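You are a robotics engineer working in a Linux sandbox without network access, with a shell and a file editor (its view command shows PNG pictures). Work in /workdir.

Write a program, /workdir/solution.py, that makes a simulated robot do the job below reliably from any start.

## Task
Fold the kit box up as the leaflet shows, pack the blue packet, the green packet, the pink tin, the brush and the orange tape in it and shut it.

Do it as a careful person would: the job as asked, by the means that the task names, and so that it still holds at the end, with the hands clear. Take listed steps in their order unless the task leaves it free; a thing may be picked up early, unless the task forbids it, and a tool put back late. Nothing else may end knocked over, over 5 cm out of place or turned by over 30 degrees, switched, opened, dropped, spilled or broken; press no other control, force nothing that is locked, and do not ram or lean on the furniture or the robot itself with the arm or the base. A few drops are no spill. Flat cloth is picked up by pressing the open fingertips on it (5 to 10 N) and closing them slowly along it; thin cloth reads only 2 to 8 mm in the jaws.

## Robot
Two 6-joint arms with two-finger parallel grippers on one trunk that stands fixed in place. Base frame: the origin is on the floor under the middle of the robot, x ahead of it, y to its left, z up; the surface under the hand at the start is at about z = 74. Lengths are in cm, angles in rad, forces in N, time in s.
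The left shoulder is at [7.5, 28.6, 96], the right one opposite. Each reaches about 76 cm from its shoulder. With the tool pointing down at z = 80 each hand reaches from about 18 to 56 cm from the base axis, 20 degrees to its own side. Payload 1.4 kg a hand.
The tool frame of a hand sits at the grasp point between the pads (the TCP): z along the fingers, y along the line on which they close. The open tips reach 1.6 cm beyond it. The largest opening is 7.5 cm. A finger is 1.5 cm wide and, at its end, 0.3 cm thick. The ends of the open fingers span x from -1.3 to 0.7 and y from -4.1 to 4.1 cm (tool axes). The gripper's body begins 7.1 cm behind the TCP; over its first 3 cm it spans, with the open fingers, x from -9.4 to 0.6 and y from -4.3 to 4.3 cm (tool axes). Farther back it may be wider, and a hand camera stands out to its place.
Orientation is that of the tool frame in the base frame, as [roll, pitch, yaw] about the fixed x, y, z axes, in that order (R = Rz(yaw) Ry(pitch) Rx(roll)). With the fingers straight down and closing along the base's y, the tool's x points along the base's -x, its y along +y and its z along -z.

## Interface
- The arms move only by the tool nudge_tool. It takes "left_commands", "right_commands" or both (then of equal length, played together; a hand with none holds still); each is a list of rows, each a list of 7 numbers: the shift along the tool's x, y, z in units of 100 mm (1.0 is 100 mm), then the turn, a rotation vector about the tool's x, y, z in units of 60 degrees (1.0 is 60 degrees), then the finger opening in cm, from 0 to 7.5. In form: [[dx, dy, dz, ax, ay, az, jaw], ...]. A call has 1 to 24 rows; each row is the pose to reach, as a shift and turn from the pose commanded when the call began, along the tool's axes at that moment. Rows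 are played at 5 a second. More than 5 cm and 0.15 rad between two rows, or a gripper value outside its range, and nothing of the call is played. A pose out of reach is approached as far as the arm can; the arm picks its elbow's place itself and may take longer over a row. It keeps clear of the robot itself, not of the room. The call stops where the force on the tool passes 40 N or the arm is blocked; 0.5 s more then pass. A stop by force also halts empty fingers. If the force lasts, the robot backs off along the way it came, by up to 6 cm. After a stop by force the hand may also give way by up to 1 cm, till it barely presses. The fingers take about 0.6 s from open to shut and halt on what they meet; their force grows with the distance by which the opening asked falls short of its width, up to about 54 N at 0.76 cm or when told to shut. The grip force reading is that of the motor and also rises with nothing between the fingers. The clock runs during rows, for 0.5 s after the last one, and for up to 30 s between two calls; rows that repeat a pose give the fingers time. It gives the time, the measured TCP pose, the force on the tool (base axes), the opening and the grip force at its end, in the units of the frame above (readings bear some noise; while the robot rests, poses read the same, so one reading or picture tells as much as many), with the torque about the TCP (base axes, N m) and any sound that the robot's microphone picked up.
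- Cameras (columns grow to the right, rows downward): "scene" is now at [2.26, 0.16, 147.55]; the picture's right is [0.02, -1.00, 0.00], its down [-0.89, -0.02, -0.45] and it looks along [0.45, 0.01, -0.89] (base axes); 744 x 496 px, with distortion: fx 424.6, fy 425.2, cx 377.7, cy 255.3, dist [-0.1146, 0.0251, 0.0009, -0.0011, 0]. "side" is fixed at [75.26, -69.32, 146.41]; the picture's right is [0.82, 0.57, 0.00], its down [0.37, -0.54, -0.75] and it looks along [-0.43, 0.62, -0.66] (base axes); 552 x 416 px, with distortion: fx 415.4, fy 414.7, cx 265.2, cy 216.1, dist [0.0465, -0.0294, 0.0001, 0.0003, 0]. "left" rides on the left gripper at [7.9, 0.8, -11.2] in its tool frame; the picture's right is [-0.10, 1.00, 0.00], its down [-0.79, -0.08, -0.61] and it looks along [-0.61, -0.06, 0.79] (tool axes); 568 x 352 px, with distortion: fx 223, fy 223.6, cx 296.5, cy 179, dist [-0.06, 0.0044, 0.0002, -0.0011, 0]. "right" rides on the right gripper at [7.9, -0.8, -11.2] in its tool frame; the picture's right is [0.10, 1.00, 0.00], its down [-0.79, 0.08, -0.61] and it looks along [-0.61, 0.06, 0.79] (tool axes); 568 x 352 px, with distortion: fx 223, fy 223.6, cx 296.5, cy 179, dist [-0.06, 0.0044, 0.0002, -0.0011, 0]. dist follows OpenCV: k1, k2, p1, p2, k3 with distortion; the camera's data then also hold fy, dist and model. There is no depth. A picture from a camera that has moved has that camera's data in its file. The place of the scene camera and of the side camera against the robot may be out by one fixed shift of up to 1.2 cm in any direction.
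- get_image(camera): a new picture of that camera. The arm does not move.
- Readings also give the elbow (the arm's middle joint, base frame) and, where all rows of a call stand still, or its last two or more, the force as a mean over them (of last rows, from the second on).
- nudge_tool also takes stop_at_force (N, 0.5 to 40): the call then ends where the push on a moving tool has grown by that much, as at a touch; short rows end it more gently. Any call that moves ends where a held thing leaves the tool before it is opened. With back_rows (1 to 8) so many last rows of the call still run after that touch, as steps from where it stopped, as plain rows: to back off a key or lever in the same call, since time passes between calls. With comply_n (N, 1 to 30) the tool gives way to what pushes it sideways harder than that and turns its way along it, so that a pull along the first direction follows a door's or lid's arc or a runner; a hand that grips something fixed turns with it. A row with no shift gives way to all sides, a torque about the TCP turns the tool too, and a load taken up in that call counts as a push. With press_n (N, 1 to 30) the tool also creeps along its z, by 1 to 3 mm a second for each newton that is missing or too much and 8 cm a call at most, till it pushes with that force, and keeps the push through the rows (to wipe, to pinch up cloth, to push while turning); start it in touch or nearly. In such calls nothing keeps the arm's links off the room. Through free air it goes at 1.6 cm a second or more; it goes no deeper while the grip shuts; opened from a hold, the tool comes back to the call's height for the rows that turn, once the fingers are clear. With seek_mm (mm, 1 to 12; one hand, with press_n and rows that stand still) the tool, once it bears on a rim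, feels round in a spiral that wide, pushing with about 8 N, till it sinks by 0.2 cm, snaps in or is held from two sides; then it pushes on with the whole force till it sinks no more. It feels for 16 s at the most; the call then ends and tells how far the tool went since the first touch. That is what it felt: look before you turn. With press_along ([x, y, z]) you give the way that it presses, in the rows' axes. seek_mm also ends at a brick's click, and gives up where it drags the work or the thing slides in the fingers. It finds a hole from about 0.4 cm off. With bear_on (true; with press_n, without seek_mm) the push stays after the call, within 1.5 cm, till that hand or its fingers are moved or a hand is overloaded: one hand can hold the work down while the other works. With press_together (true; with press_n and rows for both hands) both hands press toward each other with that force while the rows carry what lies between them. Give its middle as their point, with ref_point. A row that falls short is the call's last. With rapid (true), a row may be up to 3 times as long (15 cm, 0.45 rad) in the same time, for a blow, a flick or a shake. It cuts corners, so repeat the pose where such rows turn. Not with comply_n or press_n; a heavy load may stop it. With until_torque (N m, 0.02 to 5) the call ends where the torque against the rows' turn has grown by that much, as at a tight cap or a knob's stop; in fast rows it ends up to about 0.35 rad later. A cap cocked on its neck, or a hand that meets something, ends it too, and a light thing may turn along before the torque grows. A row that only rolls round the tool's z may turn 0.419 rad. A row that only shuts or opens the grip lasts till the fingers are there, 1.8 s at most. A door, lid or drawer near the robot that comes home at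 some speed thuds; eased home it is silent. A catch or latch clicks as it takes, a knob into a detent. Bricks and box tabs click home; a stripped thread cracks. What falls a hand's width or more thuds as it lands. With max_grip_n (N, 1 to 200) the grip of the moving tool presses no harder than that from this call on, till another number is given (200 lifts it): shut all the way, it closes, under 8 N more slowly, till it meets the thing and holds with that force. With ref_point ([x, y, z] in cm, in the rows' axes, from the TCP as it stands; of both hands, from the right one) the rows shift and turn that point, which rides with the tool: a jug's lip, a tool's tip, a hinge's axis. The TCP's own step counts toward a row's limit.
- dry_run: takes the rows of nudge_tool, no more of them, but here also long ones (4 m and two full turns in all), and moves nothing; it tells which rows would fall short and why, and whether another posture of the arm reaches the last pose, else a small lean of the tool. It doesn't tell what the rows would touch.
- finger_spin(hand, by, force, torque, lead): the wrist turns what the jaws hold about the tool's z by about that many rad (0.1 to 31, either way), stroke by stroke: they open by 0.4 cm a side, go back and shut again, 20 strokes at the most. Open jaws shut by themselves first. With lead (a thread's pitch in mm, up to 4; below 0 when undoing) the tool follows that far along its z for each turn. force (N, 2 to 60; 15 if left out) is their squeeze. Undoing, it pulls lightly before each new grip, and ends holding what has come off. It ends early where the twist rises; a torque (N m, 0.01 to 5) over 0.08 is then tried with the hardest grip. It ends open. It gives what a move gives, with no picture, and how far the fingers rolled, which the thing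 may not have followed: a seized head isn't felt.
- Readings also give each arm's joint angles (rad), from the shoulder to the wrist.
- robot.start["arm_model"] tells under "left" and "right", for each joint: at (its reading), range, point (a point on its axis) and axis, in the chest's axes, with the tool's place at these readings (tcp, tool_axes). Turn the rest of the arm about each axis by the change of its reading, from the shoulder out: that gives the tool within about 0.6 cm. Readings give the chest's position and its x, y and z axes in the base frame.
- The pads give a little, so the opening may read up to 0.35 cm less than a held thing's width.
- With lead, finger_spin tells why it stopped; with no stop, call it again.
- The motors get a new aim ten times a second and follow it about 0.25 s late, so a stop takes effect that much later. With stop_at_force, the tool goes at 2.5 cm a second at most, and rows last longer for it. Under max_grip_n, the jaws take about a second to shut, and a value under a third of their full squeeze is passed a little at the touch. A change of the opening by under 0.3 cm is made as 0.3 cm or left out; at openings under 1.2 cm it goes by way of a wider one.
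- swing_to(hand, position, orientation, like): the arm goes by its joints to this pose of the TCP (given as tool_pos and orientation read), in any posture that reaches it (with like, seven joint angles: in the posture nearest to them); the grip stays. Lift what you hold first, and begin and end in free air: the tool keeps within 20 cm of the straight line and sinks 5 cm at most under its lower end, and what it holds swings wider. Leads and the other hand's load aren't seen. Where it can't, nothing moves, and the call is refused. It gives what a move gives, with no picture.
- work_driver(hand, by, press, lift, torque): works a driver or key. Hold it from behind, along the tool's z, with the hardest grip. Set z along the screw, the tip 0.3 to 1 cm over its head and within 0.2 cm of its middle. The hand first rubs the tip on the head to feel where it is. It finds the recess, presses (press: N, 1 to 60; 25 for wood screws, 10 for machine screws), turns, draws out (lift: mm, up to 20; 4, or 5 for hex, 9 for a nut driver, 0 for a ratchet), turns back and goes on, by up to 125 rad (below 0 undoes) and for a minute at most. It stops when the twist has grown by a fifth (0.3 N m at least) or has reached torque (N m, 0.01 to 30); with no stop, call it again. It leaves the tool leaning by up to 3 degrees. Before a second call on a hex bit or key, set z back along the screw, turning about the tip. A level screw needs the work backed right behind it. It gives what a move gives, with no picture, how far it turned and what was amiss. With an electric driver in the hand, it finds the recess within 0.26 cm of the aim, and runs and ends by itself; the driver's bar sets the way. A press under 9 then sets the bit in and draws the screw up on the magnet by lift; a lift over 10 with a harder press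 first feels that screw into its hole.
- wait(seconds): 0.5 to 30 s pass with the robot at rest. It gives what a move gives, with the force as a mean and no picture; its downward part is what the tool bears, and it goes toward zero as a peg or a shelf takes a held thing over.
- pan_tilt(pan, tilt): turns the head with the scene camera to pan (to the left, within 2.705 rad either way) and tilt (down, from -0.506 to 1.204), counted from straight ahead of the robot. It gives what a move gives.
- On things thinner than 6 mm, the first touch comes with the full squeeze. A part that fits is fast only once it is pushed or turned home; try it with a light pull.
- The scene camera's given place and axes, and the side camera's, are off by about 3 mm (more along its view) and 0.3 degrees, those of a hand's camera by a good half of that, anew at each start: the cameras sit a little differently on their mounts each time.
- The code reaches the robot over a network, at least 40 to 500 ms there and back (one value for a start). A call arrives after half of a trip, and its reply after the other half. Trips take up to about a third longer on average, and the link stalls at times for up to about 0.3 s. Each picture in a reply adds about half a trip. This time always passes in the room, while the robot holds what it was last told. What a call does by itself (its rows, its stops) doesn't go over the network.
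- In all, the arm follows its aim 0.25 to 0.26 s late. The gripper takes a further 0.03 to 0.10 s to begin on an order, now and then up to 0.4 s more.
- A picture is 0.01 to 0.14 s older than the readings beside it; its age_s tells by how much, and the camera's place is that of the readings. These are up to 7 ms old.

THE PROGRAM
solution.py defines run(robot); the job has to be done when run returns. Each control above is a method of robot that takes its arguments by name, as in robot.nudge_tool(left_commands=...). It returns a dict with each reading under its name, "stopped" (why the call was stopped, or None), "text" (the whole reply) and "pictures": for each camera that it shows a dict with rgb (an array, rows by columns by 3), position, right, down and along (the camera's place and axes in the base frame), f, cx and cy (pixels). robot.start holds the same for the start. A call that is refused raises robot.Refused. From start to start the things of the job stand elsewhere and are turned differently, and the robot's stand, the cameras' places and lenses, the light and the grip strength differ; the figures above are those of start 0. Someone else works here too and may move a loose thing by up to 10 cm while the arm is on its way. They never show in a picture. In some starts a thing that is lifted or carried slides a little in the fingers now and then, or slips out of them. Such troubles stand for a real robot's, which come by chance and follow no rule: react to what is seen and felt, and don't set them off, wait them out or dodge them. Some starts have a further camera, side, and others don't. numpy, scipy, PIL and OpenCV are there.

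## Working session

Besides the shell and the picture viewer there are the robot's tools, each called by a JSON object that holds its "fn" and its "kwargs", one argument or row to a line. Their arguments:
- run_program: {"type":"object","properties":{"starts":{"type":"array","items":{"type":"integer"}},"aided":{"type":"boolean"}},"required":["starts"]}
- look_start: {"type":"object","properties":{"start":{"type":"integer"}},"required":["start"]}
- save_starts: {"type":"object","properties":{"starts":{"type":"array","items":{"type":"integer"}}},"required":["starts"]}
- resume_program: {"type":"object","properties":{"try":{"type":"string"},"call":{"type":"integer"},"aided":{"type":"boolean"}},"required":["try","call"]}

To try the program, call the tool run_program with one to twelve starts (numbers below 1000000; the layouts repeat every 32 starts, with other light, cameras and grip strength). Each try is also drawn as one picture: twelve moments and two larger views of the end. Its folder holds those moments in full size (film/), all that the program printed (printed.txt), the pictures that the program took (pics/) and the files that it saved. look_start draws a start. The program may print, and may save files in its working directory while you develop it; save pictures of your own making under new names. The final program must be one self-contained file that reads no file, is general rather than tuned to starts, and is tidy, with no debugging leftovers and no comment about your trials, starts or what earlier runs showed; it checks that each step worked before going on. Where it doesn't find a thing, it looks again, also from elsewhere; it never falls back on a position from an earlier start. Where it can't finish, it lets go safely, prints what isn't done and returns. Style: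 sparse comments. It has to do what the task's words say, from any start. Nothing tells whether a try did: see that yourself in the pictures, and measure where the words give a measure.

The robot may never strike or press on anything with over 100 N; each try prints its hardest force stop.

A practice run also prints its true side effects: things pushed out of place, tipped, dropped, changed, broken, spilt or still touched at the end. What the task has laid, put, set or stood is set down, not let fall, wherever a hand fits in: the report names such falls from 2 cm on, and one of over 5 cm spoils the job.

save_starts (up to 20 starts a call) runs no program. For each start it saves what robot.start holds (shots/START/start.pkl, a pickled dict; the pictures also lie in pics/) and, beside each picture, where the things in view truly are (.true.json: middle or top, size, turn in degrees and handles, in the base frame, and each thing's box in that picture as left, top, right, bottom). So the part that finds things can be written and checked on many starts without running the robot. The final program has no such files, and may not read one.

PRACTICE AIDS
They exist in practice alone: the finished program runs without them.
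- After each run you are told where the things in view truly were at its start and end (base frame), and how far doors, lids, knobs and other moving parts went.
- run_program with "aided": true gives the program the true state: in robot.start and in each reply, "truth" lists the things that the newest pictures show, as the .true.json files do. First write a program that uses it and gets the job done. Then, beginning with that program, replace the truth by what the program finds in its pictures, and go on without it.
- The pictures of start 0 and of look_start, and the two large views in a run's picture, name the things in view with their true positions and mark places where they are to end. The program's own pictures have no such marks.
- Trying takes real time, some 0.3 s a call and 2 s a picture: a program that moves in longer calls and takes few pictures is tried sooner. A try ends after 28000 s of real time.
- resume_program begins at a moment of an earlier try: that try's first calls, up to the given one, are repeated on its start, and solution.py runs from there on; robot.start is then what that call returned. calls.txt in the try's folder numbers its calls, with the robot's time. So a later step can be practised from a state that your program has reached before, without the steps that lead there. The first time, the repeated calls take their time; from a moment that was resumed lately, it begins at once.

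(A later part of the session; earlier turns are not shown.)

```bash
cd /workdir; cat src/i_pack.py src/j_shut.py src/z_run.py; ls runs | tail -16; ls runs/139_start128 runs/139_start128/film
```

```text
# ---------------------------------------------------------------- packing

SLOTS = {'blue packet': (-5, 3.9), 'green packet': (5.25, 3.9), 'pink tin': (3.6, -3.1), 'brush': (.25, 3.9), 'orange tape': (-3.8, -3.4)}


def across(name, yaw, rock, roll):
    """Tool orientations that close across an item, and the fingertips' offsets from the middle of its foot."""
    turn, rock, roll = grid(np.arange(0, 360, 15 if ITEMS[name][0] == ITEMS[name][1] else 180), rock, roll)
    R = spin(EZ, yaw + turn * DEG) @ spin(EY, rock * DEG) @ spin(EX, roll * DEG) @ frame(-EZ, EX)
    low = .3 + .65 * abs(R[:, 2, 0]) + ITEMS[name][1] / 2 * abs(R[:, 2, 1])
    return R, along(low, EZ) + .6 * R[:, :, 2] * vec(1, 1, 0), rock, roll


def pick_stroke(name, room, rock):
    """At the table's edge the fingers close along it, so that neither can push the item over."""
    pose = room.items[name]
    R, offset, rock, roll = across(name, pose[2], [rock], (-10, 0, 10))
    brink = np.clip(room.near + 3 - pose[0], 0, 1)
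    tip, jaw = vec(pose[0] - .4 * brink, pose[1], TABLE) + offset, min(7.5, ITEMS[name][1] + 2.6)
    above = tip + along(8.5 - offset[:, 2], EZ) - 3 * R[:, :, 2] * vec(1, 1, 0)
    keys = [key(above, R, jaw), key(tip + 2.5 * EZ, R, jaw), key(tip + along(1.3 * abs(R[:, 2, 1]), EZ), R, jaw), key(tip, R, ITEMS[name][1])]
    return Stroke(keys + [key(above, R, ITEMS[name][1])], abs(roll) / 6 + abs(rock - 8) / 25 + 80 * brink * abs(R[:, 0, 1]))


def place_stroke(name, held, hand=0):
    R, offset, rock = across(name, np.pi / 2, held + vec(-10, 0, 10), [0])[:3]
    tip, jaw = vec(*SLOTS[name], CARD) + offset, ITEMS[name][1] + .9
    above = tip + along(8.5 - offset[:, 2], EZ)
    keys = [key(above, R, jaw), key(tip + 2.5 * EZ, R, jaw), key(tip, R, jaw, -1.5 * EZ), key(above, R, jaw)]
    return Stroke(keys, abs(rock - held) / 8, hand)


def drag_stroke(name, pose, ends, cost):
    """The shut fingers reach behind an item, or else press on it, and draw it along."""
    tools, start = leanings(60, 12, 8), vec(*pose[:2], TABLE)
    i, j, behind = (a.astype(int) for a in grid(range(len(tools)), range(len(ends)), (0, 1)))
    R, pull, rim = tools[i], unit(ends[j] - start), placed(girth(name), pose) - start
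    rear = norm(rim)[(pull @ unit(rim).T).argmin(1)] + 1.3 + .5 * np.clip(-dot(R[:, :, 2], pull), 0, 1)
    offset = along(1.8 - 1.4 * behind, EZ) + along(.65 * np.clip(8 * R[:, 2, 0], -1, 1), R[:, :, 0]) - along(rear * behind, pull)
    start, end, press = start + offset, ends[j] + offset, along(1.5 * behind - 4.5, EZ)
    keys = [key(start + 7 * EZ - 4 * R[:, :, 2] * vec(1, 1, 0), R), key(start + 2.2 * EZ, R), key(start, R, 0, press),
            key(end, R, 0, along(2 - behind, pull) + press), key(end - .7 * pull, R), key(end - pull + 7 * EZ, R)]
    return Stroke(keys, cost[j] + 2 * (1 + R[:, 2, 2]) + 5 * (1 - behind))


class Packer(Folder):
    """Puts the items into the open box."""

    def footprint(self, name):
        return self.box.local(self.room.top(name, self.room.items[name]))

    def slot(self, name):
        return vec(*self.box.world(vec(*SLOTS[name], 0))[:2], self.box.pose[2] + np.pi / 2)

    def packed(self, name):
        """Whether an item lies in the box, clear of the flap. One that fell in is set down anew, if that can be done."""
        if name not in self.contents() or name not in self.room.stowed and len(self.failures) < 3:
            return False
        u, v = self.footprint(name).T[:2]
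        return abs(u).max() < 8.9 and -6.9 < v.min() and v.max() < 8.7

    def spot_with_hand(self, names):
        self.room.items.update({name: pose for name, pose in self.room.spot(self.views[1], self.box, self.random).items() if name in names})

    def seek(self, name):
        """Look for an item with the head, and then with the hands."""
        self.room.items.pop(name, None)
        self.review()
        over_box = [self.box.pose[:2] + (-6, aside) for aside in (-8, 8)] * (name in self.room.handled)
        for x, y in over_box + list(zip(*grid((36, 52), (38, -38, 10, -10)))):
            if name in self.room.items:
                return
            arm = self.arms['left' if y > self.box.pose[1] else 'right']
            self.viewpoint(arm, vec(x, y, TABLE + 20))
            self.glance(arm.name, 3)
            self.spot_with_hand(set(ITEMS) - set(self.room.items))
        if name in self.room.stowed:
            self.room.items.setdefault(name, self.slot(name))
        if name not in self.room.items:
            raise Trouble(f'the {name} is not found')

    def sight(self, plan, name):
        """Go above an item and look at it from there; gives how far it is from where it was."""
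        self.begin(plan)
        crowded, was = name in self.contents(), self.room.items.pop(name)
        self.glance(plan.hand)
        self.spot_with_hand([name])
        if name not in self.room.items and (crowded or len(self.failures) < 2):
            raise Trouble(f'the {name} is not under the hand')
        pose = self.room.items.setdefault(name, was)
        pose[2] = was[2] + wrap(pose[2] - was[2], np.pi) * (ITEMS[name][0] > ITEMS[name][1])
        ray = unit((pose - self.views[1].C) * vec(1, 1, 0))
        if norm(pose - was) < 3.5:
            pose -= (pose - was) @ ray / 2 * ray              # along its ray the hand's camera is no surer than the head's
        return norm((pose - was) * vec(1, 1, 6))

    def drag(self, name):
        """Draw an item to where it is easy to take, or to its place if it lies in the box."""
        start = vec(*self.room.items[name][:2], TABLE)
        if name in self.contents():
            ends, cost = self.box.world(vec(*SLOTS[name], 0))[None], np.zeros(1)
        else:
            way, far = grid(np.arange(16) * np.pi / 8, (5, 9, 14, 19))
            ends = start + along(far * np.cos(way), EX) + along(far * np.sin(way), EY)
            things = np.vstack([self.box.world(self.box.rims()), self.room.loose([name])])[:, :2]
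            gaps = norm(np.linspace(start, ends, 5)[1:, :, None, :2] - things).min(-1) - ITEMS[name][0] / 2
            reach = np.hypot(ends[:, 0] - 6, abs(ends[:, 1]) - 30)
            cost = (np.exp(1 - gaps / 1.5).clip(0, 9).sum(0) + np.exp((reach - 48) / 7) + np.exp((28 - reach) / 3) + far / 20
                    + 99 * (self.room.rim_gap(ends) < 6))
            ends, cost = ends[np.argsort(cost)[:5]], np.sort(cost)[:5]
        plan = self.choose(drag_stroke(name, self.room.items[name], ends, cost), self.obstacles([name]))
        if plan.margin < -.6:
            raise Trouble(f'the {name} is out of reach')
        if self.sight(plan, name) < 3:
            shift = vec(*self.room.items[name][:2], TABLE) - start
            keys = [key(tip + shift, *rest) for tip, *rest in plan.keys]
            self.move(plan.arm, keys[:3], step=1., hold=3)
            self.move(plan.arm, keys[3:], step=1.)
            self.seek(name)
            if norm(self.room.items[name][:2] - start[:2]) < 2:
                self.failures.append(plan)
        self.log('drag', plan, name, start[:2], plan.keys[3][0][:2], self.room.items[name], plan.keys[0][1][2])

    def topple(self, arm, tip, R, height):
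        """Lay over an item that has come to stand on its edge."""
        jaw, top = arm.width + 1.2, vec(*tip[:2], TABLE + .7 * height)
        aside = top + np.copysign(3.5, R[0, 1]) * R[:, 1]
        self.grip(arm, jaw)
        self.move(arm, [key(top, R, jaw), key(aside, R, jaw), key(aside + 5 * EZ, R, jaw)], step=1.)

    def carry(self, name, pick, rock):
        arm, width = pick.arm, ITEMS[name][1]
        keys = pick_stroke(name, self.room, rock).keys(pick.index)
        self.move(arm, keys[:2] + [key(*keys[2][:3], -min(len(self.failures), 3) * EZ)], step=1.5)
        held = self.grip(arm, 0, 18, hold=5)
        del self.room.items[name]
        if abs(held - width) > .9:
            if 1 < held < 2.6:
                self.topple(arm, *keys[3][:2], width)
            raise Trouble(f'missed the {name}')
        self.room.stowed.pop(name, None)
        self.move(arm, [key(*k[:2]) for k in keys[3:]], step=1.5)
        place = self.plan(place_stroke(name, rock), others=self.arms[OTHER[arm.name]].balls(), hands=[arm.name])
        self.park(self.arms[OTHER[arm.name]], place.balls())
        self.travel(arm, key(*place.keys[0][:2]), 4., .1)
        self.glance(arm.name)
        keys = self.again(place, place_stroke(name, rock))
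        self.move(arm, [key(*k[:2], 0, k[3]) for k in keys[:3]], step=1.2)
        self.log('carry', pick, name, rock, place.margin, held, arm.width, self.box.local(arm.pose()[0]))
        if abs(arm.width - width) > .9:
            raise Trouble(f'lost the {name}')
        self.grip(arm, keys[3][2], hold=4)
        self.room.stowed[name] = vec(*SLOTS[name], 0)
        self.move(arm, keys[3:], step=1.5)
        self.room.items[name] = self.slot(name)
        self.look(arm.name)
        self.spot_with_hand([name])

    def pack(self, name):
        def step():
            if name not in self.room.items:
                self.seek(name)
            if self.packed(name):
                return
            options = []
            for hand, rock in [(hand, rock) for hand in HANDS for rock in (-12, 0, 12, 24, 34)]:
                pick = self.choose(pick_stroke(name, self.room, rock), self.obstacles([name]), hands=[hand])
                stretched = posture(pick.arm.side, *pick.keys[3][:2])[1] < 3.3 - len(self.failures) % 4
                if pick.margin > -.2 and not stretched:
                    place = self.choose(place_stroke(name, rock).moved(*placement(self.box.pose)), self.obstacles([name]), hands=[hand])
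                    options.append((pick.score + min(place.score, 30 - place.margin), place.margin, pick, rock))
            if not options:
                return self.drag(name)
            margin, pick, rock = min(options, key=lambda option: option[0])[1:]
            if margin < -.3:
                pose = self.box.pose
                self.suit(place_stroke(name, rock, pick.arm.side * np.sign(np.cos(pose[2]))))
                if self.box.pose is not pose:
                    return
            if self.sight(pick, name) < 2:
                try:
                    self.carry(name, pick, rock)
                finally:
                    self.room.handled[name] = pick.arm.pose()[0]
            self.log('packed', None, name, self.box.local(self.room.items[name] * vec(1, 1, 0))[:2])
        self.persist('packing the ' + name, lambda: self.packed(name), step, 8)

    def pack_all(self):
        for name in list(ITEMS) * 3:
            self.attempt('packing', lambda: self.pack(name))
        missing = set(ITEMS) - set(self.contents()) - (set(self.room.stowed) - set(self.room.items))
        if missing:
            raise Trouble('not in the box: the ' + ', the '.join(sorted(missing)))

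# ---------------------------------------------------------------- shutting

LID_STATES = [dict(back=50, lid=56, flap=65), dict(back=88, lid=68, flap=50), dict(back=88, lid=93, flap=85)]    # sprung back, ajar, shut


class Job(Packer):
    """Raises the lid and shuts it, its flap tucked in behind the front wall."""

    def slope(self):
        return self.box.angle['back'] + self.box.angle['lid']

    def lift_lid(self, clasp, hand):
        plan = self.plan(lift_stroke(self.box), family('back'), clasp.arm.balls(), [hand])
        plan, keys = self.bring(plan, lambda: lift_stroke(self.box))
        self.move(plan.arm, keys[:2])
        if self.grip(plan.arm, 0, 10, hold=4) < .08:
            raise Trouble('missed the wing')
        self.move(plan.arm, keys[2:8])
        self.move(plan.arm, keys[8:], max_grip_n=200)
        self.expect('back', self.box.angle['back'] + 9, 9)
        self.expect('lid', self.box.angle['lid'] + 4, 6)
        self.look(hand)
        self.log('lifted', plan)

    def raise_lid(self):
        lid, wall, ajar = family('back'), family('front') + EARS[2:], Box(self.box.pose)
        ajar.angle.update(back=max(15., self.box.angle['back']), lid=self.box.angle['lid'])
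        self.suit(lift_stroke(self.box), push_stroke(ajar), clasp_stroke())
        push, clasp = self.partners(lambda: push_stroke(ajar), lid, clasp_stroke, wall, True)
        clasp, holding = self.approach(clasp_stroke, wall, clasp, push.balls()[:1], [clasp.hand])
        self.move(clasp.arm, holding[:2])
        if self.grip(clasp.arm, 0, 14, hold=4) < .08:
            raise Trouble('missed the front wall')
        self.move(clasp.arm, holding[2:4])
        for attempt in range(3):
            if lid_end(self.box)[2] < 3.5:
                self.lift_lid(clasp, push.hand)
        if lid_end(self.box)[2] < 3:
            raise Trouble('the lid lies flat')
        push, keys = self.bring(self.plan(push_stroke(self.box), lid, clasp.balls(), [push.hand], True), lambda: push_stroke(self.box))
        holding = self.again(clasp, clasp_stroke())
        self.rivals = LID_STATES
        self.move(push.arm, keys[:3])
        self.move(push.arm, keys[3:9])
        self.move(clasp.arm, holding[2:3])
        self.move(clasp.arm, [key(holding[2][0] + .6 * placement(self.box.pose)[0][:, 1], holding[2][1], 2.1), holding[8]], step=1.)
        self.move(push.arm, keys[9:10])
        self.move(clasp.arm, holding[10:])
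        self.move(push.arm, keys[10:11])
        self.room.items = {}
        self.expect('back', 89, 2)
        self.expect('lid', 57, 6)
        self.look(clasp.hand)
        self.log('over', push)
        if self.slope() < 130:
            raise Trouble('the lid has fallen back')
        self.cap(clasp.arm, push.arm, keys[11:])

    def cap(self, arm, other, away=()):
        start, flap, v = self.slope() - 88, self.box.angle['flap'], placement(self.box.pose)[0][:, 1]

        def make():
            return cap_stroke(start, flap)

        there = other.balls()
        cap = self.choose(make().moved(*placement(self.box.pose)), None, [there] * 3 + [there + 99] * 9, [arm.name], True)
        self.last = cap
        self.travel(arm, cap.keys[0])
        self.move(arm, cap.keys[1:3], step=1.)
        if away:
            self.move(other, away)
        prop = self.plan(prop_stroke(), NAMES, cap.balls(), [other.name])
        self.travel(other, prop.keys[0])
        self.expect('lid', max(start + 2, 64), 3)
        self.glance(other.name)
        self.log('took', cap)
        propping = self.again(prop, prop_stroke())
        self.move(other, propping[:4], step=1.)
        self.box.pose[:2] += (self.box.local(other.pose()[0])[1] - 9.7) * v[:2]
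        keys, bias = self.again(cap, make()), np.zeros(3)
        for i in range(3, 8):
            bias = self.settle(arm, keys[i], bias, vec(3, 3, 1))
            self.log('cap', prop, i, bias, self.box.local(arm.pose()[0])[1:], self.box.local(keys[i][0])[1:])
        self.move(arm, keys[8:11], step=1.)
        self.move(arm, keys[11:])
        self.move(other, propping[4:])
        self.expect('back', 87, 4)
        self.expect('lid', 92, 15)
        self.expect('flap', 85, 20)
        self.review()
        self.log('shut', None)

    def shut(self, enough=172):
        def step():
            self.release()
            if self.slope() < 130:
                if self.failures:
                    self.press_home()
                return self.raise_lid()
            cap = cap_stroke(self.slope() - 88, self.box.angle['flap'])
            self.suit(cap, prop_stroke())
            plan = self.plan(cap)
            self.park(self.arms[OTHER[plan.hand]], plan.balls())
            self.cap(plan.arm, self.arms[OTHER[plan.hand]])
        self.persist('shutting the lid', lambda: self.slope() > enough, step, 6, ['back', 'lid', 'flap'])

    def leave(self):
        for again in range(3):
            try:
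                for arm in self.arms.values():
                    self.withdraw(arm)
                return self.stand_back()
            except self.troubles as trouble:
                print(f'standing back: {trouble}')

    def finish(self):
        self.shut()
        self.attempt('pressing the tabs home', self.press_home)
        self.doubt.update(back=WIDE, lid=WIDE)
        self.attempt('looking the box over', self.review)
        self.shut(170)


def run(robot):
    job = Job(robot)
    steps = {'finding the blank': job.find_blank, 'checking the hands against the cameras': job.calibrate,
             'standing the sides up': job.fold_sides, 'turning the ears in': job.fold_ears,
             'rolling the front wall over': job.fold_front, "folding the lid's wings and flap": job.fold_lid,
             'packing': job.pack_all, 'shutting the lid': job.finish}
    try:
        for what, step in list(steps.items()):
            step()
            del steps[what]
        print('The box is folded, packed and shut.')
    except Exception as trouble:
        print(f'Stopped: {trouble}. Not done: {"; ".join(steps)}.')
    finally:
        job.leave()
137_start98
137_start99
138_start103
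139_start128
139_start130
139_start131
139_start133
139_start134
139_start136
139_start137
139_start141
139_start145
139_start149
139_start152
139_start159
140_start103
runs/139_start128:
calls.txt
film
film.png
pics
printed.txt
solution.py

runs/139_start128/film:
00_0s.png
01_511s.png
02_820s.png
03_1004s.png
04_1148s.png
05_1209s.png
06_1270s.png
07_1333s.png
08_1380s.png
09_1414s.png
10_1477s.png
11_1504s.png
```

{"fn": "run_program", "kwargs": {
  "starts": [137,161,164,167,170,171,172,174,175,176,178,179]
}}

```text
start 137: the program ran to its end; ended at 1532 s after 742 calls; force stops 0; side effects: none; picture: runs/141_start137/film.png
truly, at the start (base frame, cm): kit box middle [45.4, 5.5, 74.1], turned 38.0 degrees; blue packet middle [32.1, -30.2, 74.9], turned 56.0 degrees; kit box inside top [45.3, 5.7, 74.3], turned 38.0 degrees; green packet middle [46.7, -33.5, 74.9], turned -21.0 degrees; pink tin middle [57.4, -23.6, 74.8], turned 35.0 degrees; brush middle [63.5, 46.6, 74.9], turned 135.0 degrees; orange tape middle [35.7, 57.0, 74.9], turned 71.0 degrees; kit box left side middle [35.3, -2.3, 74.1], turned to 0.0 degrees (shut 90.0, open 0.0); kit box left front ear middle [42.5, -11.5, 74.1], turned to 0.0 degrees (shut 90.0, open 0.0); kit box left back ear middle [28.2, 7.0, 74.2], turned to 0.0 degrees (shut 90.0, open 0.0); kit box lid flap middle [24.7, 32.1, 74.1], turned to 0.0 degrees (shut 90.0, open 0.0); kit box front wall middle [52.6, -3.7, 74.1], turned to 0.0 degrees (shut 90.0, open 0.0); kit box wall top middle [54.3, -6.0, 74.1], turned to 0.0 degrees (shut 90.0, open 0.0); kit box inner wall middle [56.1, -8.3, 74.1], turned to 0.0 degrees (shut 90.0, open 0.0); kit box right lid wing middle [40.4, 31.1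, 74.1], turned to 0.0 degrees (shut 90.0, open 0.0); kit box back wall middle [38.2, 14.8, 74.1], turned to -0.0 degrees (shut 90.0, open 0.0)
truly, at the end (base frame, cm): kit box middle [42.6, -5.5, 74.1], turned -1.0 degrees; blue packet middle [36.9, -1.8, 75.2], turned 89.0 degrees; kit box inside top [42.6, -5.3, 74.3], turned -1.0 degrees; green packet middle [47.0, -1.3, 75.2], turned 89.0 degrees; pink tin middle [45.4, -8.4, 75.1], turned 124.0 degrees; brush middle [42.1, -1.5, 75.2], turned 89.0 degrees; orange tape middle [37.4, -9.5, 75.2], turned -104.0 degrees; kit box left front ear middle [35.2, -14.2, 76.7], turned to 89.6 degrees (shut 90.0, open 0.0); kit box wall top middle [42.4, -14.3, 79.3], turned to 88.3 degrees (shut 90.0, open 0.0); kit box front wall middle [42.4, -14.7, 76.7], turned to 89.4 degrees (shut 90.0, open 0.0); kit box inner wall middle [42.4, -14.0, 76.8], turned to 90.9 degrees (shut 90.0, open 0.0); kit box lid flap middle [42.4, -13.5, 77.2], turned to 87.3 degrees (shut 90.0, open 0.0); kit box left side middle [32.4, -5.3, 76.7], turned to 89.6 degrees (shut 90.0, open 0.0); kit box left lid wing middle [32.9, -4.9, 77.3], turned to 89.6 degrees (shut 90.0, open 0.0); kit box right front ear middle [49.6, -14.5, 76.7], turned to 89.6 degrees (shut 90.0, open 0.0); kit box lid middle [42.6, -4.8, 79.3], turned to 92.4 degrees (shut 90.0, open 0.0)
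truly, parts that move: kit box left side turns from 90 (shut) to 0 (open) degrees: 0 at the start, 0 to 151 on the way, 89.6 at the end; kit box left front ear turns from 90 (shut) to 0 (open) degrees: 0 at the start, -39.9 to 167.8 on the way, 89.6 at the end; kit box left back ear turns from 90 (shut) to 0 (open) degrees: 0 at the start, -39.8 to 167.8 on the way, 89.5 at the end; kit box lid flap turns from 90 (shut) to 0 (open) degrees: 0 at the start, 0 to 131.4 on the way, 87.3 at the end; kit box front wall turns from 90 (shut) to 0 (open) degrees: 0 at the start, -0.8 to 90.9 on the way, 89.4 at the end; kit box wall top turns from 90 (shut) to 0 (open) degrees: 0 at the start, -2.2 to 89.6 on the way, 88.3 at the end; kit box inner wall turns from 90 (shut) to 0 (open) degrees: 0 at the start, -0.7 to 122.3 on the way, 90.9 at the end; kit box right lid wing turns from 90 (shut) to 0 (open) degrees: 0 at the start, 0 to 172 on the way, 92.5 at the end
folding the wing-: the left arm fell short
shutting the lid: the right arm stopped in row 7 (right hand): the held thing left the tool; the commanded pose is now the measured one
The box is folded, packed and shut.

start 161: the program ran to its end; ended at 1638 s after 724 calls; force stops 0; side effects: none; picture: runs/141_start161/film.png
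truly, at the start (base frame, cm): kit box middle [44.6, -15.5, 74.1], turned 18.0 degrees; blue packet middle [29.3, -46.2, 74.9], turned 70.0 degrees; kit box inside top [44.5, -15.3, 74.3], turned 18.0 degrees; green packet middle [43.1, -52.0, 74.9], turned 75.0 degrees; pink tin middle [47.4, -41.3, 74.8], turned -176.0 degrees; brush middle [63.3, 35.3, 74.9], turned 104.0 degrees; orange tape middle [30.4, 41.8, 74.9], turned -122.0 degrees; kit box left lid wing middle [26.3, 3.0, 74.1], turned to 0.0 degrees (shut 90.0, open 0.0); kit box left front ear middle [36.1, -30.6, 74.1], turned to -0.0 degrees (shut 90.0, open 0.0); kit box left side middle [32.5, -19.4, 74.1], turned to 0.0 degrees (shut 90.0, open 0.0); kit box lid middle [37.5, 6.3, 74.1], turned to 0.0 degrees (shut 90.0, open 0.0); kit box left back ear middle [28.9, -8.3, 74.1], turned to 0.0 degrees (shut 90.0, open 0.0); kit box lid flap middle [34.2, 16.5, 74.1], turned to 0.0 degrees (shut 90.0, open 0.0); kit box back wall middle [41.0, -4.3, 74.1], turned to -0.0 degrees (shut 90.0, open 0.0); kit box front wall middle [48.2, -26.6, 74.1], turned to -0.0 degrees (shut 90.0, open 0.0); kit box wall top middle [49.1, -29.4, 74.1], turned to -0.0 degrees (shut 90.0, open 0.0)
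truly, at the end (base frame, cm): kit box middle [41.8, -3.8, 74.1], turned 4.0 degrees; blue packet middle [36.0, -0.9, 75.2], turned 94.0 degrees; green packet middle [46.4, -0.1, 75.2], turned -86.0 degrees; pink tin middle [45.1, -6.7, 75.1], turned -59.0 degrees; brush middle [41.2, 0.0, 75.2], turned -87.0 degrees; kit box left front ear middle [35.1, -13.1, 76.7], turned to 89.6 degrees (shut 90.0, open 0.0); kit box wall top middle [42.3, -12.6, 79.3], turned to 83.0 degrees (shut 90.0, open 0.0); kit box front wall middle [42.4, -13.0, 76.7], turned to 89.5 degrees (shut 90.0, open 0.0); kit box inner wall middle [42.3, -12.2, 76.8], turned to 96.2 degrees (shut 90.0, open 0.0); kit box lid flap middle [42.3, -11.8, 76.5], turned to 85.3 degrees (shut 90.0, open 0.0); kit box left side middle [31.7, -4.4, 76.7], turned to 89.7 degrees (shut 90.0, open 0.0); kit box left back ear middle [34.0, 4.6, 76.7], turned to 89.5 degrees (shut 90.0, open 0.0); kit box left lid wing middle [32.1, -3.9, 76.9], turned to 89.7 degrees (shut 90.0, open 0.0)
truly, parts that move: kit box left lid wing turns from 90 (shut) to 0 (open) degrees: 0 at the start, 0 to 172 on the way, 89.7 at the end; kit box left front ear turns from 90 (shut) to 0 (open) degrees: -0 at the start, -40.4 to 168.5 on the way, 89.6 at the end; kit box left side turns from 90 (shut) to 0 (open) degrees: 0 at the start, 0 to 151.1 on the way, 89.7 at the end; kit box lid turns from 90 (shut) to 0 (open) degrees: 0 at the start, -1.9 to 94.6 on the way, 94.5 at the end; kit box left back ear turns from 90 (shut) to 0 (open) degrees: 0 at the start, -40.3 to 168.5 on the way, 89.5 at the end; kit box lid flap turns from 90 (shut) to 0 (open) degrees: 0 at the start, 0 to 122.8 on the way, 85.3 at the end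; kit box back wall turns from 90 (shut) to 0 (open) degrees: -0 at the start, -1 to 90.5 on the way, 87.7 at the end; kit box front wall turns from 90 (shut) to 0 (open) degrees: -0 at the start, -0.9 to 91.1 on the way, 89.5 at the end
packing the blue packet: the right arm stopped in row 8 (right hand): the held thing left the tool; the commanded pose is now the measured one
The box is folded, packed and shut.

start 164: the program ran to its end; ended at 1701 s after 786 calls; force stops 0; side effects: none; picture: runs/141_start164/film.png
truly, at the start (base frame, cm): kit box middle [47.6, -4.0, 74.1], turned 2.0 degrees; blue packet middle [66.5, -30.0, 74.9], turned -73.0 degrees; kit box inside top [47.6, -3.8, 74.3], turned 2.0 degrees; green packet middle [56.8, -35.4, 74.9], turned 11.0 degrees; pink tin middle [48.4, -46.1, 74.8], turned 81.0 degrees; brush middle [48.3, 37.9, 74.9], turned 5.0 degrees; orange tape middle [63.0, 34.1, 74.9], turned -2.0 degrees; kit box lid flap middle [46.7, 29.7, 74.1], turned to 0.0 degrees (shut 90.0, open 0.0); kit box left lid wing middle [35.3, 18.9, 74.1], turned to 0.0 degrees (shut 90.0, open 0.0); kit box lid middle [47.0, 18.9, 74.1], turned to 0.0 degrees (shut 90.0, open 0.0); kit box inner wall middle [48.1, -21.5, 74.1], turned to -0.0 degrees (shut 90.0, open 0.0); kit box right lid wing middle [58.7, 19.6, 74.1], turned to 0.0 degrees (shut 90.0, open 0.0); kit box left front ear middle [35.3, -16.1, 74.1], turned to -0.0 degrees (shut 90.0, open 0.0)
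truly, at the end (base frame, cm): kit box middle [45.6, -4.0, 74.1], turned -2.0 degrees; blue packet middle [40.3, -0.2, 75.2], turned -91.0 degrees; kit box inside top [45.6, -3.9, 74.3], turned -2.0 degrees; green packet middle [50.2, -0.6, 75.2], turned 89.0 degrees; pink tin middle [48.5, -7.1, 75.1], turned -176.0 degrees; brush middle [45.3, -0.7, 75.2], turned -93.0 degrees; orange tape middle [41.0, -7.7, 75.2], turned -101.0 degrees; kit box left front ear middle [38.0, -12.6, 76.7], turned to 89.6 degrees (shut 90.0, open 0.0); kit box wall top middle [45.2, -12.9, 79.3], turned to 88.1 degrees (shut 90.0, open 0.0); kit box front wall middle [45.2, -13.2, 76.7], turned to 89.5 degrees (shut 90.0, open 0.0); kit box inner wall middle [45.3, -12.5, 76.8], turned to 92.4 degrees (shut 90.0, open 0.0); kit box lid flap middle [45.3, -12.1, 76.5], turned to 84.0 degrees (shut 90.0, open 0.0); kit box left side middle [35.4, -3.6, 76.7], turned to 89.6 degrees (shut 90.0, open 0.0)
truly, parts that move: kit box lid flap turns from 90 (shut) to 0 (open) degrees: 0 at the start, 0 to 118.6 on the way, 84 at the end; kit box left lid wing turns from 90 (shut) to 0 (open) degrees: 0 at the start, 0 to 172 on the way, 89.5 at the end; kit box lid turns from 90 (shut) to 0 (open) degrees: 0 at the start, -1.3 to 94.5 on the way, 94.3 at the end; kit box inner wall turns from 90 (shut) to 0 (open) degrees: -0 at the start, -0.3 to 122.4 on the way, 92.4 at the end; kit box right lid wing turns from 90 (shut) to 0 (open) degrees: 0 at the start, 0 to 172 on the way, 92.5 at the end; kit box left front ear turns from 90 (shut) to 0 (open) degrees: -0 at the start, -20.6 to 168.5 on the way, 89.6 at the end; kit box wall top turns from 90 (shut) to 0 (open) degrees: -0 at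 the start, -3.2 to 88.1 on the way, 88.1 at the end; kit box front wall turns from 90 (shut) to 0 (open) degrees: -0 at the start, -0.6 to 91.3 on the way, 89.5 at the end
The box is folded, packed and shut.

start 167: the program ran to its end; ended at 2014 s after 866 calls; force stops 0; side effects: none; picture: runs/141_start167/film.png
truly, at the start (base frame, cm): kit box middle [50.3, -6.7, 74.1], turned 18.0 degrees; blue packet middle [41.4, -34.5, 74.9], turned 156.0 degrees; kit box inside top [50.3, -6.6, 74.3], turned 18.0 degrees; green packet middle [66.1, -29.0, 74.9], turned 42.0 degrees; pink tin middle [67.9, -40.1, 74.8], turned 129.0 degrees; brush middle [48.4, 43.9, 74.9], turned -131.0 degrees; orange tape middle [65.0, 32.8, 74.9], turned 135.0 degrees; kit box lid flap middle [40.0, 25.3, 74.1], turned to 0.0 degrees (shut 90.0, open 0.0); kit box lid middle [43.3, 15.1, 74.1], turned to -0.0 degrees (shut 90.0, open 0.0); kit box left front ear middle [41.8, -21.8, 74.1], turned to -0.0 degrees (shut 90.0, open 0.0); kit box right lid wing middle [54.3, 19.0, 74.1], turned to 0.0 degrees (shut 90.0, open 0.0); kit box left lid wing middle [32.0, 11.8, 74.1], turned to 0.0 degrees (shut 90.0, open 0.0); clamp bar middle [65.0, -74.0, 74.5], turned 0.0 degrees
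truly, at the end (base frame, cm): kit box middle [46.8, -18.6, 74.1], turned 16.0 degrees; blue packet middle [39.7, -16.7, 75.2], turned -78.0 degrees; kit box inside top [46.7, -18.4, 74.3], turned 16.0 degrees; green packet middle [49.4, -13.2, 75.2], turned 101.0 degrees; pink tin middle [49.6, -18.8, 75.1], turned -117.0 degrees; brush middle [45.1, -13.8, 75.2], turned 106.0 degrees; orange tape middle [43.6, -22.5, 75.2], turned 69.0 degrees; kit box left front ear middle [42.3, -29.1, 76.7], turned to 89.6 degrees (shut 90.0, open 0.0); kit box left side middle [37.0, -21.4, 76.7], turned to 89.1 degrees (shut 90.0, open 0.0); kit box left lid wing middle [34.9, -12.7, 86.7], turned to 88.7 degrees (shut 90.0, open 0.0); kit box wall top middle [49.2, -27.1, 79.3], turned to 82.2 degrees (shut 90.0, open 0.0); kit box front wall middle [49.3, -27.4, 76.7], turned to 89.5 degrees (shut 90.0, open 0.0); kit box inner wall middle [49.1, -26.7, 76.8], turned to 96.9 degrees (shut 90.0, open 0.0); kit box lid flap middle [44.7, -11.3, 95.9], turned to 59.9 degrees (shut 90.0, open 0.0); kit box left back ear middle [37.2, -12.1, 76.7], turned to 88.2 degrees (shut 90.0, open 0.0); kit box lid middle [43.7, -8.1, 86.7], turned to 48.0 degrees (shut 90.0, open 0.0)
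truly, parts that move: kit box lid flap turns from 90 (shut) to 0 (open) degrees: 0 at the start, 0 to 117.8 on the way, 59.9 at the end; kit box lid turns from 90 (shut) to 0 (open) degrees: -0 at the start, -0.7 to 79.8 on the way, 48 at the end; kit box left front ear turns from 90 (shut) to 0 (open) degrees: -0 at the start, -14.3 to 168.4 on the way, 89.6 at the end; kit box right lid wing turns from 90 (shut) to 0 (open) degrees: 0 at the start, 0 to 172 on the way, 88.9 at the end; kit box left lid wing turns from 90 (shut) to 0 (open) degrees: 0 at the start, 0 to 172 on the way, 88.7 at the end; kit box left side turns from 90 (shut) to 0 (open) degrees: 0 at the start, 0 to 144.5 on the way, 89.1 at the end; kit box back wall turns from 90 (shut) to 0 (open) degrees: -0 at the start, -2.7 to 90.5 on the way, 74.6 at the end; kit box right back ear turns from 90 (shut) to 0 (open) degrees: 0 at the start, -37.4 to 155.8 on the way, 86.5 at the end
shutting the lid: the lid has fallen back
shutting the lid: the lid has fallen back
shutting the lid: the lid has fallen back
shutting the lid: the lid has fallen back
Stopped: shutting the lid is not done. Not done: shutting the lid.

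start 170: the program ran to its end; ended at 1718 s after 781 calls; force stops 1, the hardest at 40 N; side effects: none; picture: runs/141_start170/film.png
truly, at the start (base frame, cm): kit box middle [33.9, -0.2, 74.1], turned -9.0 degrees; blue packet middle [60.6, -29.5, 74.9], turned -49.0 degrees; kit box inside top [33.9, 0.0, 74.3], turned -9.0 degrees; green packet middle [36.3, -29.5, 74.9], turned 38.0 degrees; pink tin middle [28.3, -23.9, 74.8], turned 86.0 degrees; brush middle [24.5, 41.5, 74.9], turned -112.0 degrees; orange tape middle [44.3, 43.9, 74.9], turned 87.0 degrees; kit box front wall middle [32.1, -11.7, 74.1], turned to -0.0 degrees (shut 90.0, open 0.0); kit box wall top middle [31.7, -14.6, 74.1], turned to -0.0 degrees (shut 90.0, open 0.0); kit box inner wall middle [31.2, -17.4, 74.1], turned to -0.0 degrees (shut 90.0, open 0.0); kit box back wall middle [35.7, 11.4, 74.1], turned to -0.0 degrees (shut 90.0, open 0.0); kit box left back ear middle [23.2, 13.3, 74.1], turned to 0.0 degrees (shut 90.0, open 0.0); kit box left front ear middle [19.5, -9.8, 74.1], turned to -0.0 degrees (shut 90.0, open 0.0); kit box lid middle [37.4, 22.5, 74.1], turned to 0.0 degrees (shut 90.0, open 0.0); kit box left lid wing middle [25.9, 24.6, 74.1], turned to 0.0 degrees (shut 90.0, open 0.0); kit box right front ear middle [44.6, -13.7, 74.1], turned to -0.0 degrees (shut 90.0, open 0.0)
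truly, at the end (base frame, cm): kit box middle [41.8, -3.2, 74.1], turned 13.0 degrees; blue packet middle [35.5, -0.3, 75.2], turned 102.0 degrees; kit box inside top [41.8, -3.1, 74.3], turned 13.0 degrees; green packet middle [45.9, 1.8, 75.2], turned -77.0 degrees; pink tin middle [45.5, -5.6, 75.1], turned -100.0 degrees; brush middle [40.4, 0.2, 75.2], turned 102.0 degrees; kit box left front ear middle [36.8, -13.5, 76.7], turned to 89.6 degrees (shut 90.0, open 0.0); kit box wall top middle [43.8, -11.9, 79.2], turned to 92.2 degrees (shut 90.0, open 0.0); kit box front wall middle [43.9, -12.2, 76.7], turned to 89.5 degrees (shut 90.0, open 0.0); kit box inner wall middle [43.7, -11.5, 76.7], turned to 87.0 degrees (shut 90.0, open 0.0); kit box lid flap middle [43.6, -11.0, 76.9], turned to 86.6 degrees (shut 90.0, open 0.0); kit box left side middle [31.9, -5.5, 76.7], turned to 89.6 degrees (shut 90.0, open 0.0); kit box left lid wing middle [32.3, -5.0, 77.1], turned to 90.1 degrees (shut 90.0, open 0.0); kit box left back ear middle [32.7, 3.8, 76.7], turned to 89.4 degrees (shut 90.0, open 0.0)
truly, parts that move: kit box front wall turns from 90 (shut) to 0 (open) degrees: -0 at the start, -3.2 to 90.8 on the way, 89.5 at the end; kit box wall top turns from 90 (shut) to 0 (open) degrees: -0 at the start, -4.9 to 93.6 on the way, 92.2 at the end; kit box inner wall turns from 90 (shut) to 0 (open) degrees: -0 at the start, -0.4 to 122.3 on the way, 87 at the end; kit box back wall turns from 90 (shut) to 0 (open) degrees: -0 at the start, -4.1 to 90.5 on the way, 87.7 at the end; kit box left back ear turns from 90 (shut) to 0 (open) degrees: 0 at the start, -48 to 162.3 on the way, 89.4 at the end; kit box left front ear turns from 90 (shut) to 0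 (open) degrees: -0 at the start, -48.1 to 166.6 on the way, 89.6 at the end; kit box lid turns from 90 (shut) to 0 (open) degrees: 0 at the start, -2.2 to 94.5 on the way, 93.2 at the end; kit box left lid wing turns from 90 (shut) to 0 (open) degrees: 0 at the start, 0 to 172 on the way, 90.1 at the end
folding the side-: no posture for the stroke
folding the side-: no posture for the stroke
folding the side-: no posture for the stroke
folding the side-: no posture for the stroke
folding the side-: no posture for the stroke
folding the side-: no posture for the stroke
folding the side-: no posture for the stroke
folding the side-: no posture for the stroke
folding the side-: the left arm stopped in row 12 (left hand): the force on the tool passed its limit at 40 N (the readings are from after the stop); the commanded pose is now the measured one
creasing the side+: the left arm stopped in row 17 (left hand): the arm was blocked (hand on something outside); the commanded pose is now the measured one
rolling the front wall over: the panel is not between the fingers
The box is folded, packed and shut.

start 171: the program ran to its end; ended at 1552 s after 668 calls; force stops 1, the hardest at 40 N; side effects: none; picture: runs/141_start171/film.png
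truly, at the start (base frame, cm): kit box middle [49.5, -1.9, 74.1], turned 13.0 degrees; blue packet middle [43.1, -38.9, 74.9], turned -87.0 degrees; kit box inside top [49.4, -1.7, 74.3], turned 13.0 degrees; green packet middle [61.8, -36.9, 74.9], turned 159.0 degrees; pink tin middle [64.7, -28.5, 74.8], turned -102.0 degrees; brush middle [54.5, 52.0, 74.9], turned 142.0 degrees; orange tape middle [69.7, 36.8, 74.9], turned -47.0 degrees; kit box lid flap middle [41.7, 30.9, 74.1], turned to 0.0 degrees (shut 90.0, open 0.0); kit box lid middle [44.2, 20.4, 74.1], turned to 0.0 degrees (shut 90.0, open 0.0); kit box left lid wing middle [32.7, 18.1, 74.1], turned to 0.0 degrees (shut 90.0, open 0.0); kit box right lid wing middle [55.5, 23.4, 74.1], turned to 0.0 degrees (shut 90.0, open 0.0); kit box left front ear middle [39.8, -16.3, 74.1], turned to -0.0 degrees (shut 90.0, open 0.0)
truly, at the end (base frame, cm): kit box middle [42.2, -6.1, 74.1], turned 3.0 degrees; blue packet middle [36.2, -2.7, 75.2], turned 93.0 degrees; kit box inside top [42.2, -5.9, 74.3], turned 3.0 degrees; green packet middle [46.5, -2.1, 75.2], turned -87.0 degrees; pink tin middle [45.1, -8.8, 75.1], turned -15.0 degrees; brush middle [41.9, -1.3, 75.2], turned 91.0 degrees; orange tape middle [37.7, -9.1, 75.2], turned -152.0 degrees; kit box left front ear middle [35.4, -15.3, 76.7], turned to 89.6 degrees (shut 90.0, open 0.0); kit box wall top middle [42.6, -14.9, 79.2], turned to 94.1 degrees (shut 90.0, open 0.0); kit box front wall middle [42.6, -15.3, 76.7], turned to 89.5 degrees (shut 90.0, open 0.0); kit box inner wall middle [42.6, -14.6, 76.7], turned to 85.9 degrees (shut 90.0, open 0.0); kit box lid flap middle [42.6, -14.1, 76.9], turned to 85.5 degrees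 (shut 90.0, open 0.0); kit box left side middle [32.1, -6.6, 76.7], turned to 89.7 degrees (shut 90.0, open 0.0); kit box left lid wing middle [32.5, -6.1, 77.1], turned to 90.2 degrees (shut 90.0, open 0.0); kit box right front ear middle [49.8, -14.6, 76.7], turned to 89.6 degrees (shut 90.0, open 0.0)
truly, parts that move: kit box lid flap turns from 90 (shut) to 0 (open) degrees: 0 at the start, 0 to 117.9 on the way, 85.5 at the end; kit box lid turns from 90 (shut) to 0 (open) degrees: 0 at the start, -1 to 94.5 on the way, 93.3 at the end; kit box left lid wing turns from 90 (shut) to 0 (open) degrees: 0 at the start, 0 to 172 on the way, 90.2 at the end; kit box right lid wing turns from 90 (shut) to 0 (open) degrees: 0 at the start, 0 to 172 on the way, 92.5 at the end; kit box left front ear turns from 90 (shut) to 0 (open) degrees: -0 at the start, -14 to 169 on the way, 89.6 at the end; kit box left back ear turns from 90 (shut) to 0 (open) degrees: 0 at the start, -14.1 to 169 on the way, 89.5 at the end; kit box back wall turns from 90 (shut) to 0 (open) degrees: -0 at the start, -2.2 to 90.5 on the way, 87.6 at the end; kit box right back ear turns from 90 (shut) to 0 (open) degrees: 0 at the start, -36.8 to 162.2 on the way, 89.5 at the end
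shutting the lid: the right arm stopped in row 13 (right hand): the force on the tool passed its limit at 40 N (the readings are from after the stop); the commanded pose is now the measured one
The box is folded, packed and shut.

start 172: the program ran to its end; ended at 1497 s after 756 calls; force stops 0; side effects: none; picture: runs/141_start172/film.png
truly, at the start (base frame, cm): kit box middle [40.5, -7.0, 74.1], turned 1.0 degrees; blue packet middle [65.3, -30.3, 74.9], turned -83.0 degrees; kit box inside top [40.5, -6.9, 74.3], turned 1.0 degrees; green packet middle [30.5, -34.2, 74.9], turned -124.0 degrees; pink tin middle [51.6, -34.0, 74.8], turned 94.0 degrees; brush middle [43.1, 39.7, 74.9], turned -75.0 degrees; orange tape middle [44.0, 49.0, 74.9], turned 101.0 degrees; kit box left lid wing middle [28.3, 16.0, 74.1], turned to 0.0 degrees (shut 90.0, open 0.0); kit box left back ear middle [27.5, 4.4, 74.1], turned to 0.0 degrees (shut 90.0, open 0.0); kit box lid middle [40.0, 15.9, 74.1], turned to 0.0 degrees (shut 90.0, open 0.0); kit box back wall middle [40.2, 4.7, 74.1], turned to -0.0 degrees (shut 90.0, open 0.0); kit box left side middle [27.7, -7.3, 74.1], turned to 0.0 degrees (shut 90.0, open 0.0); kit box lid flap middle [39.8, 26.7, 74.1], turned to 0.0 degrees (shut 90.0, open 0.0); kit box right lid wing middle [51.7, 16.5, 74.1], turned to 0.0 degrees (shut 90.0, open 0.0); kit box right back ear middle [52.9, 4.9, 74.1], turned to 0.0 degrees (shut 90.0, open 0.0); kit box right side middle [53.2, -6.8, 74.1], turned to 0.0 degrees (shut 90.0, open 0.0)
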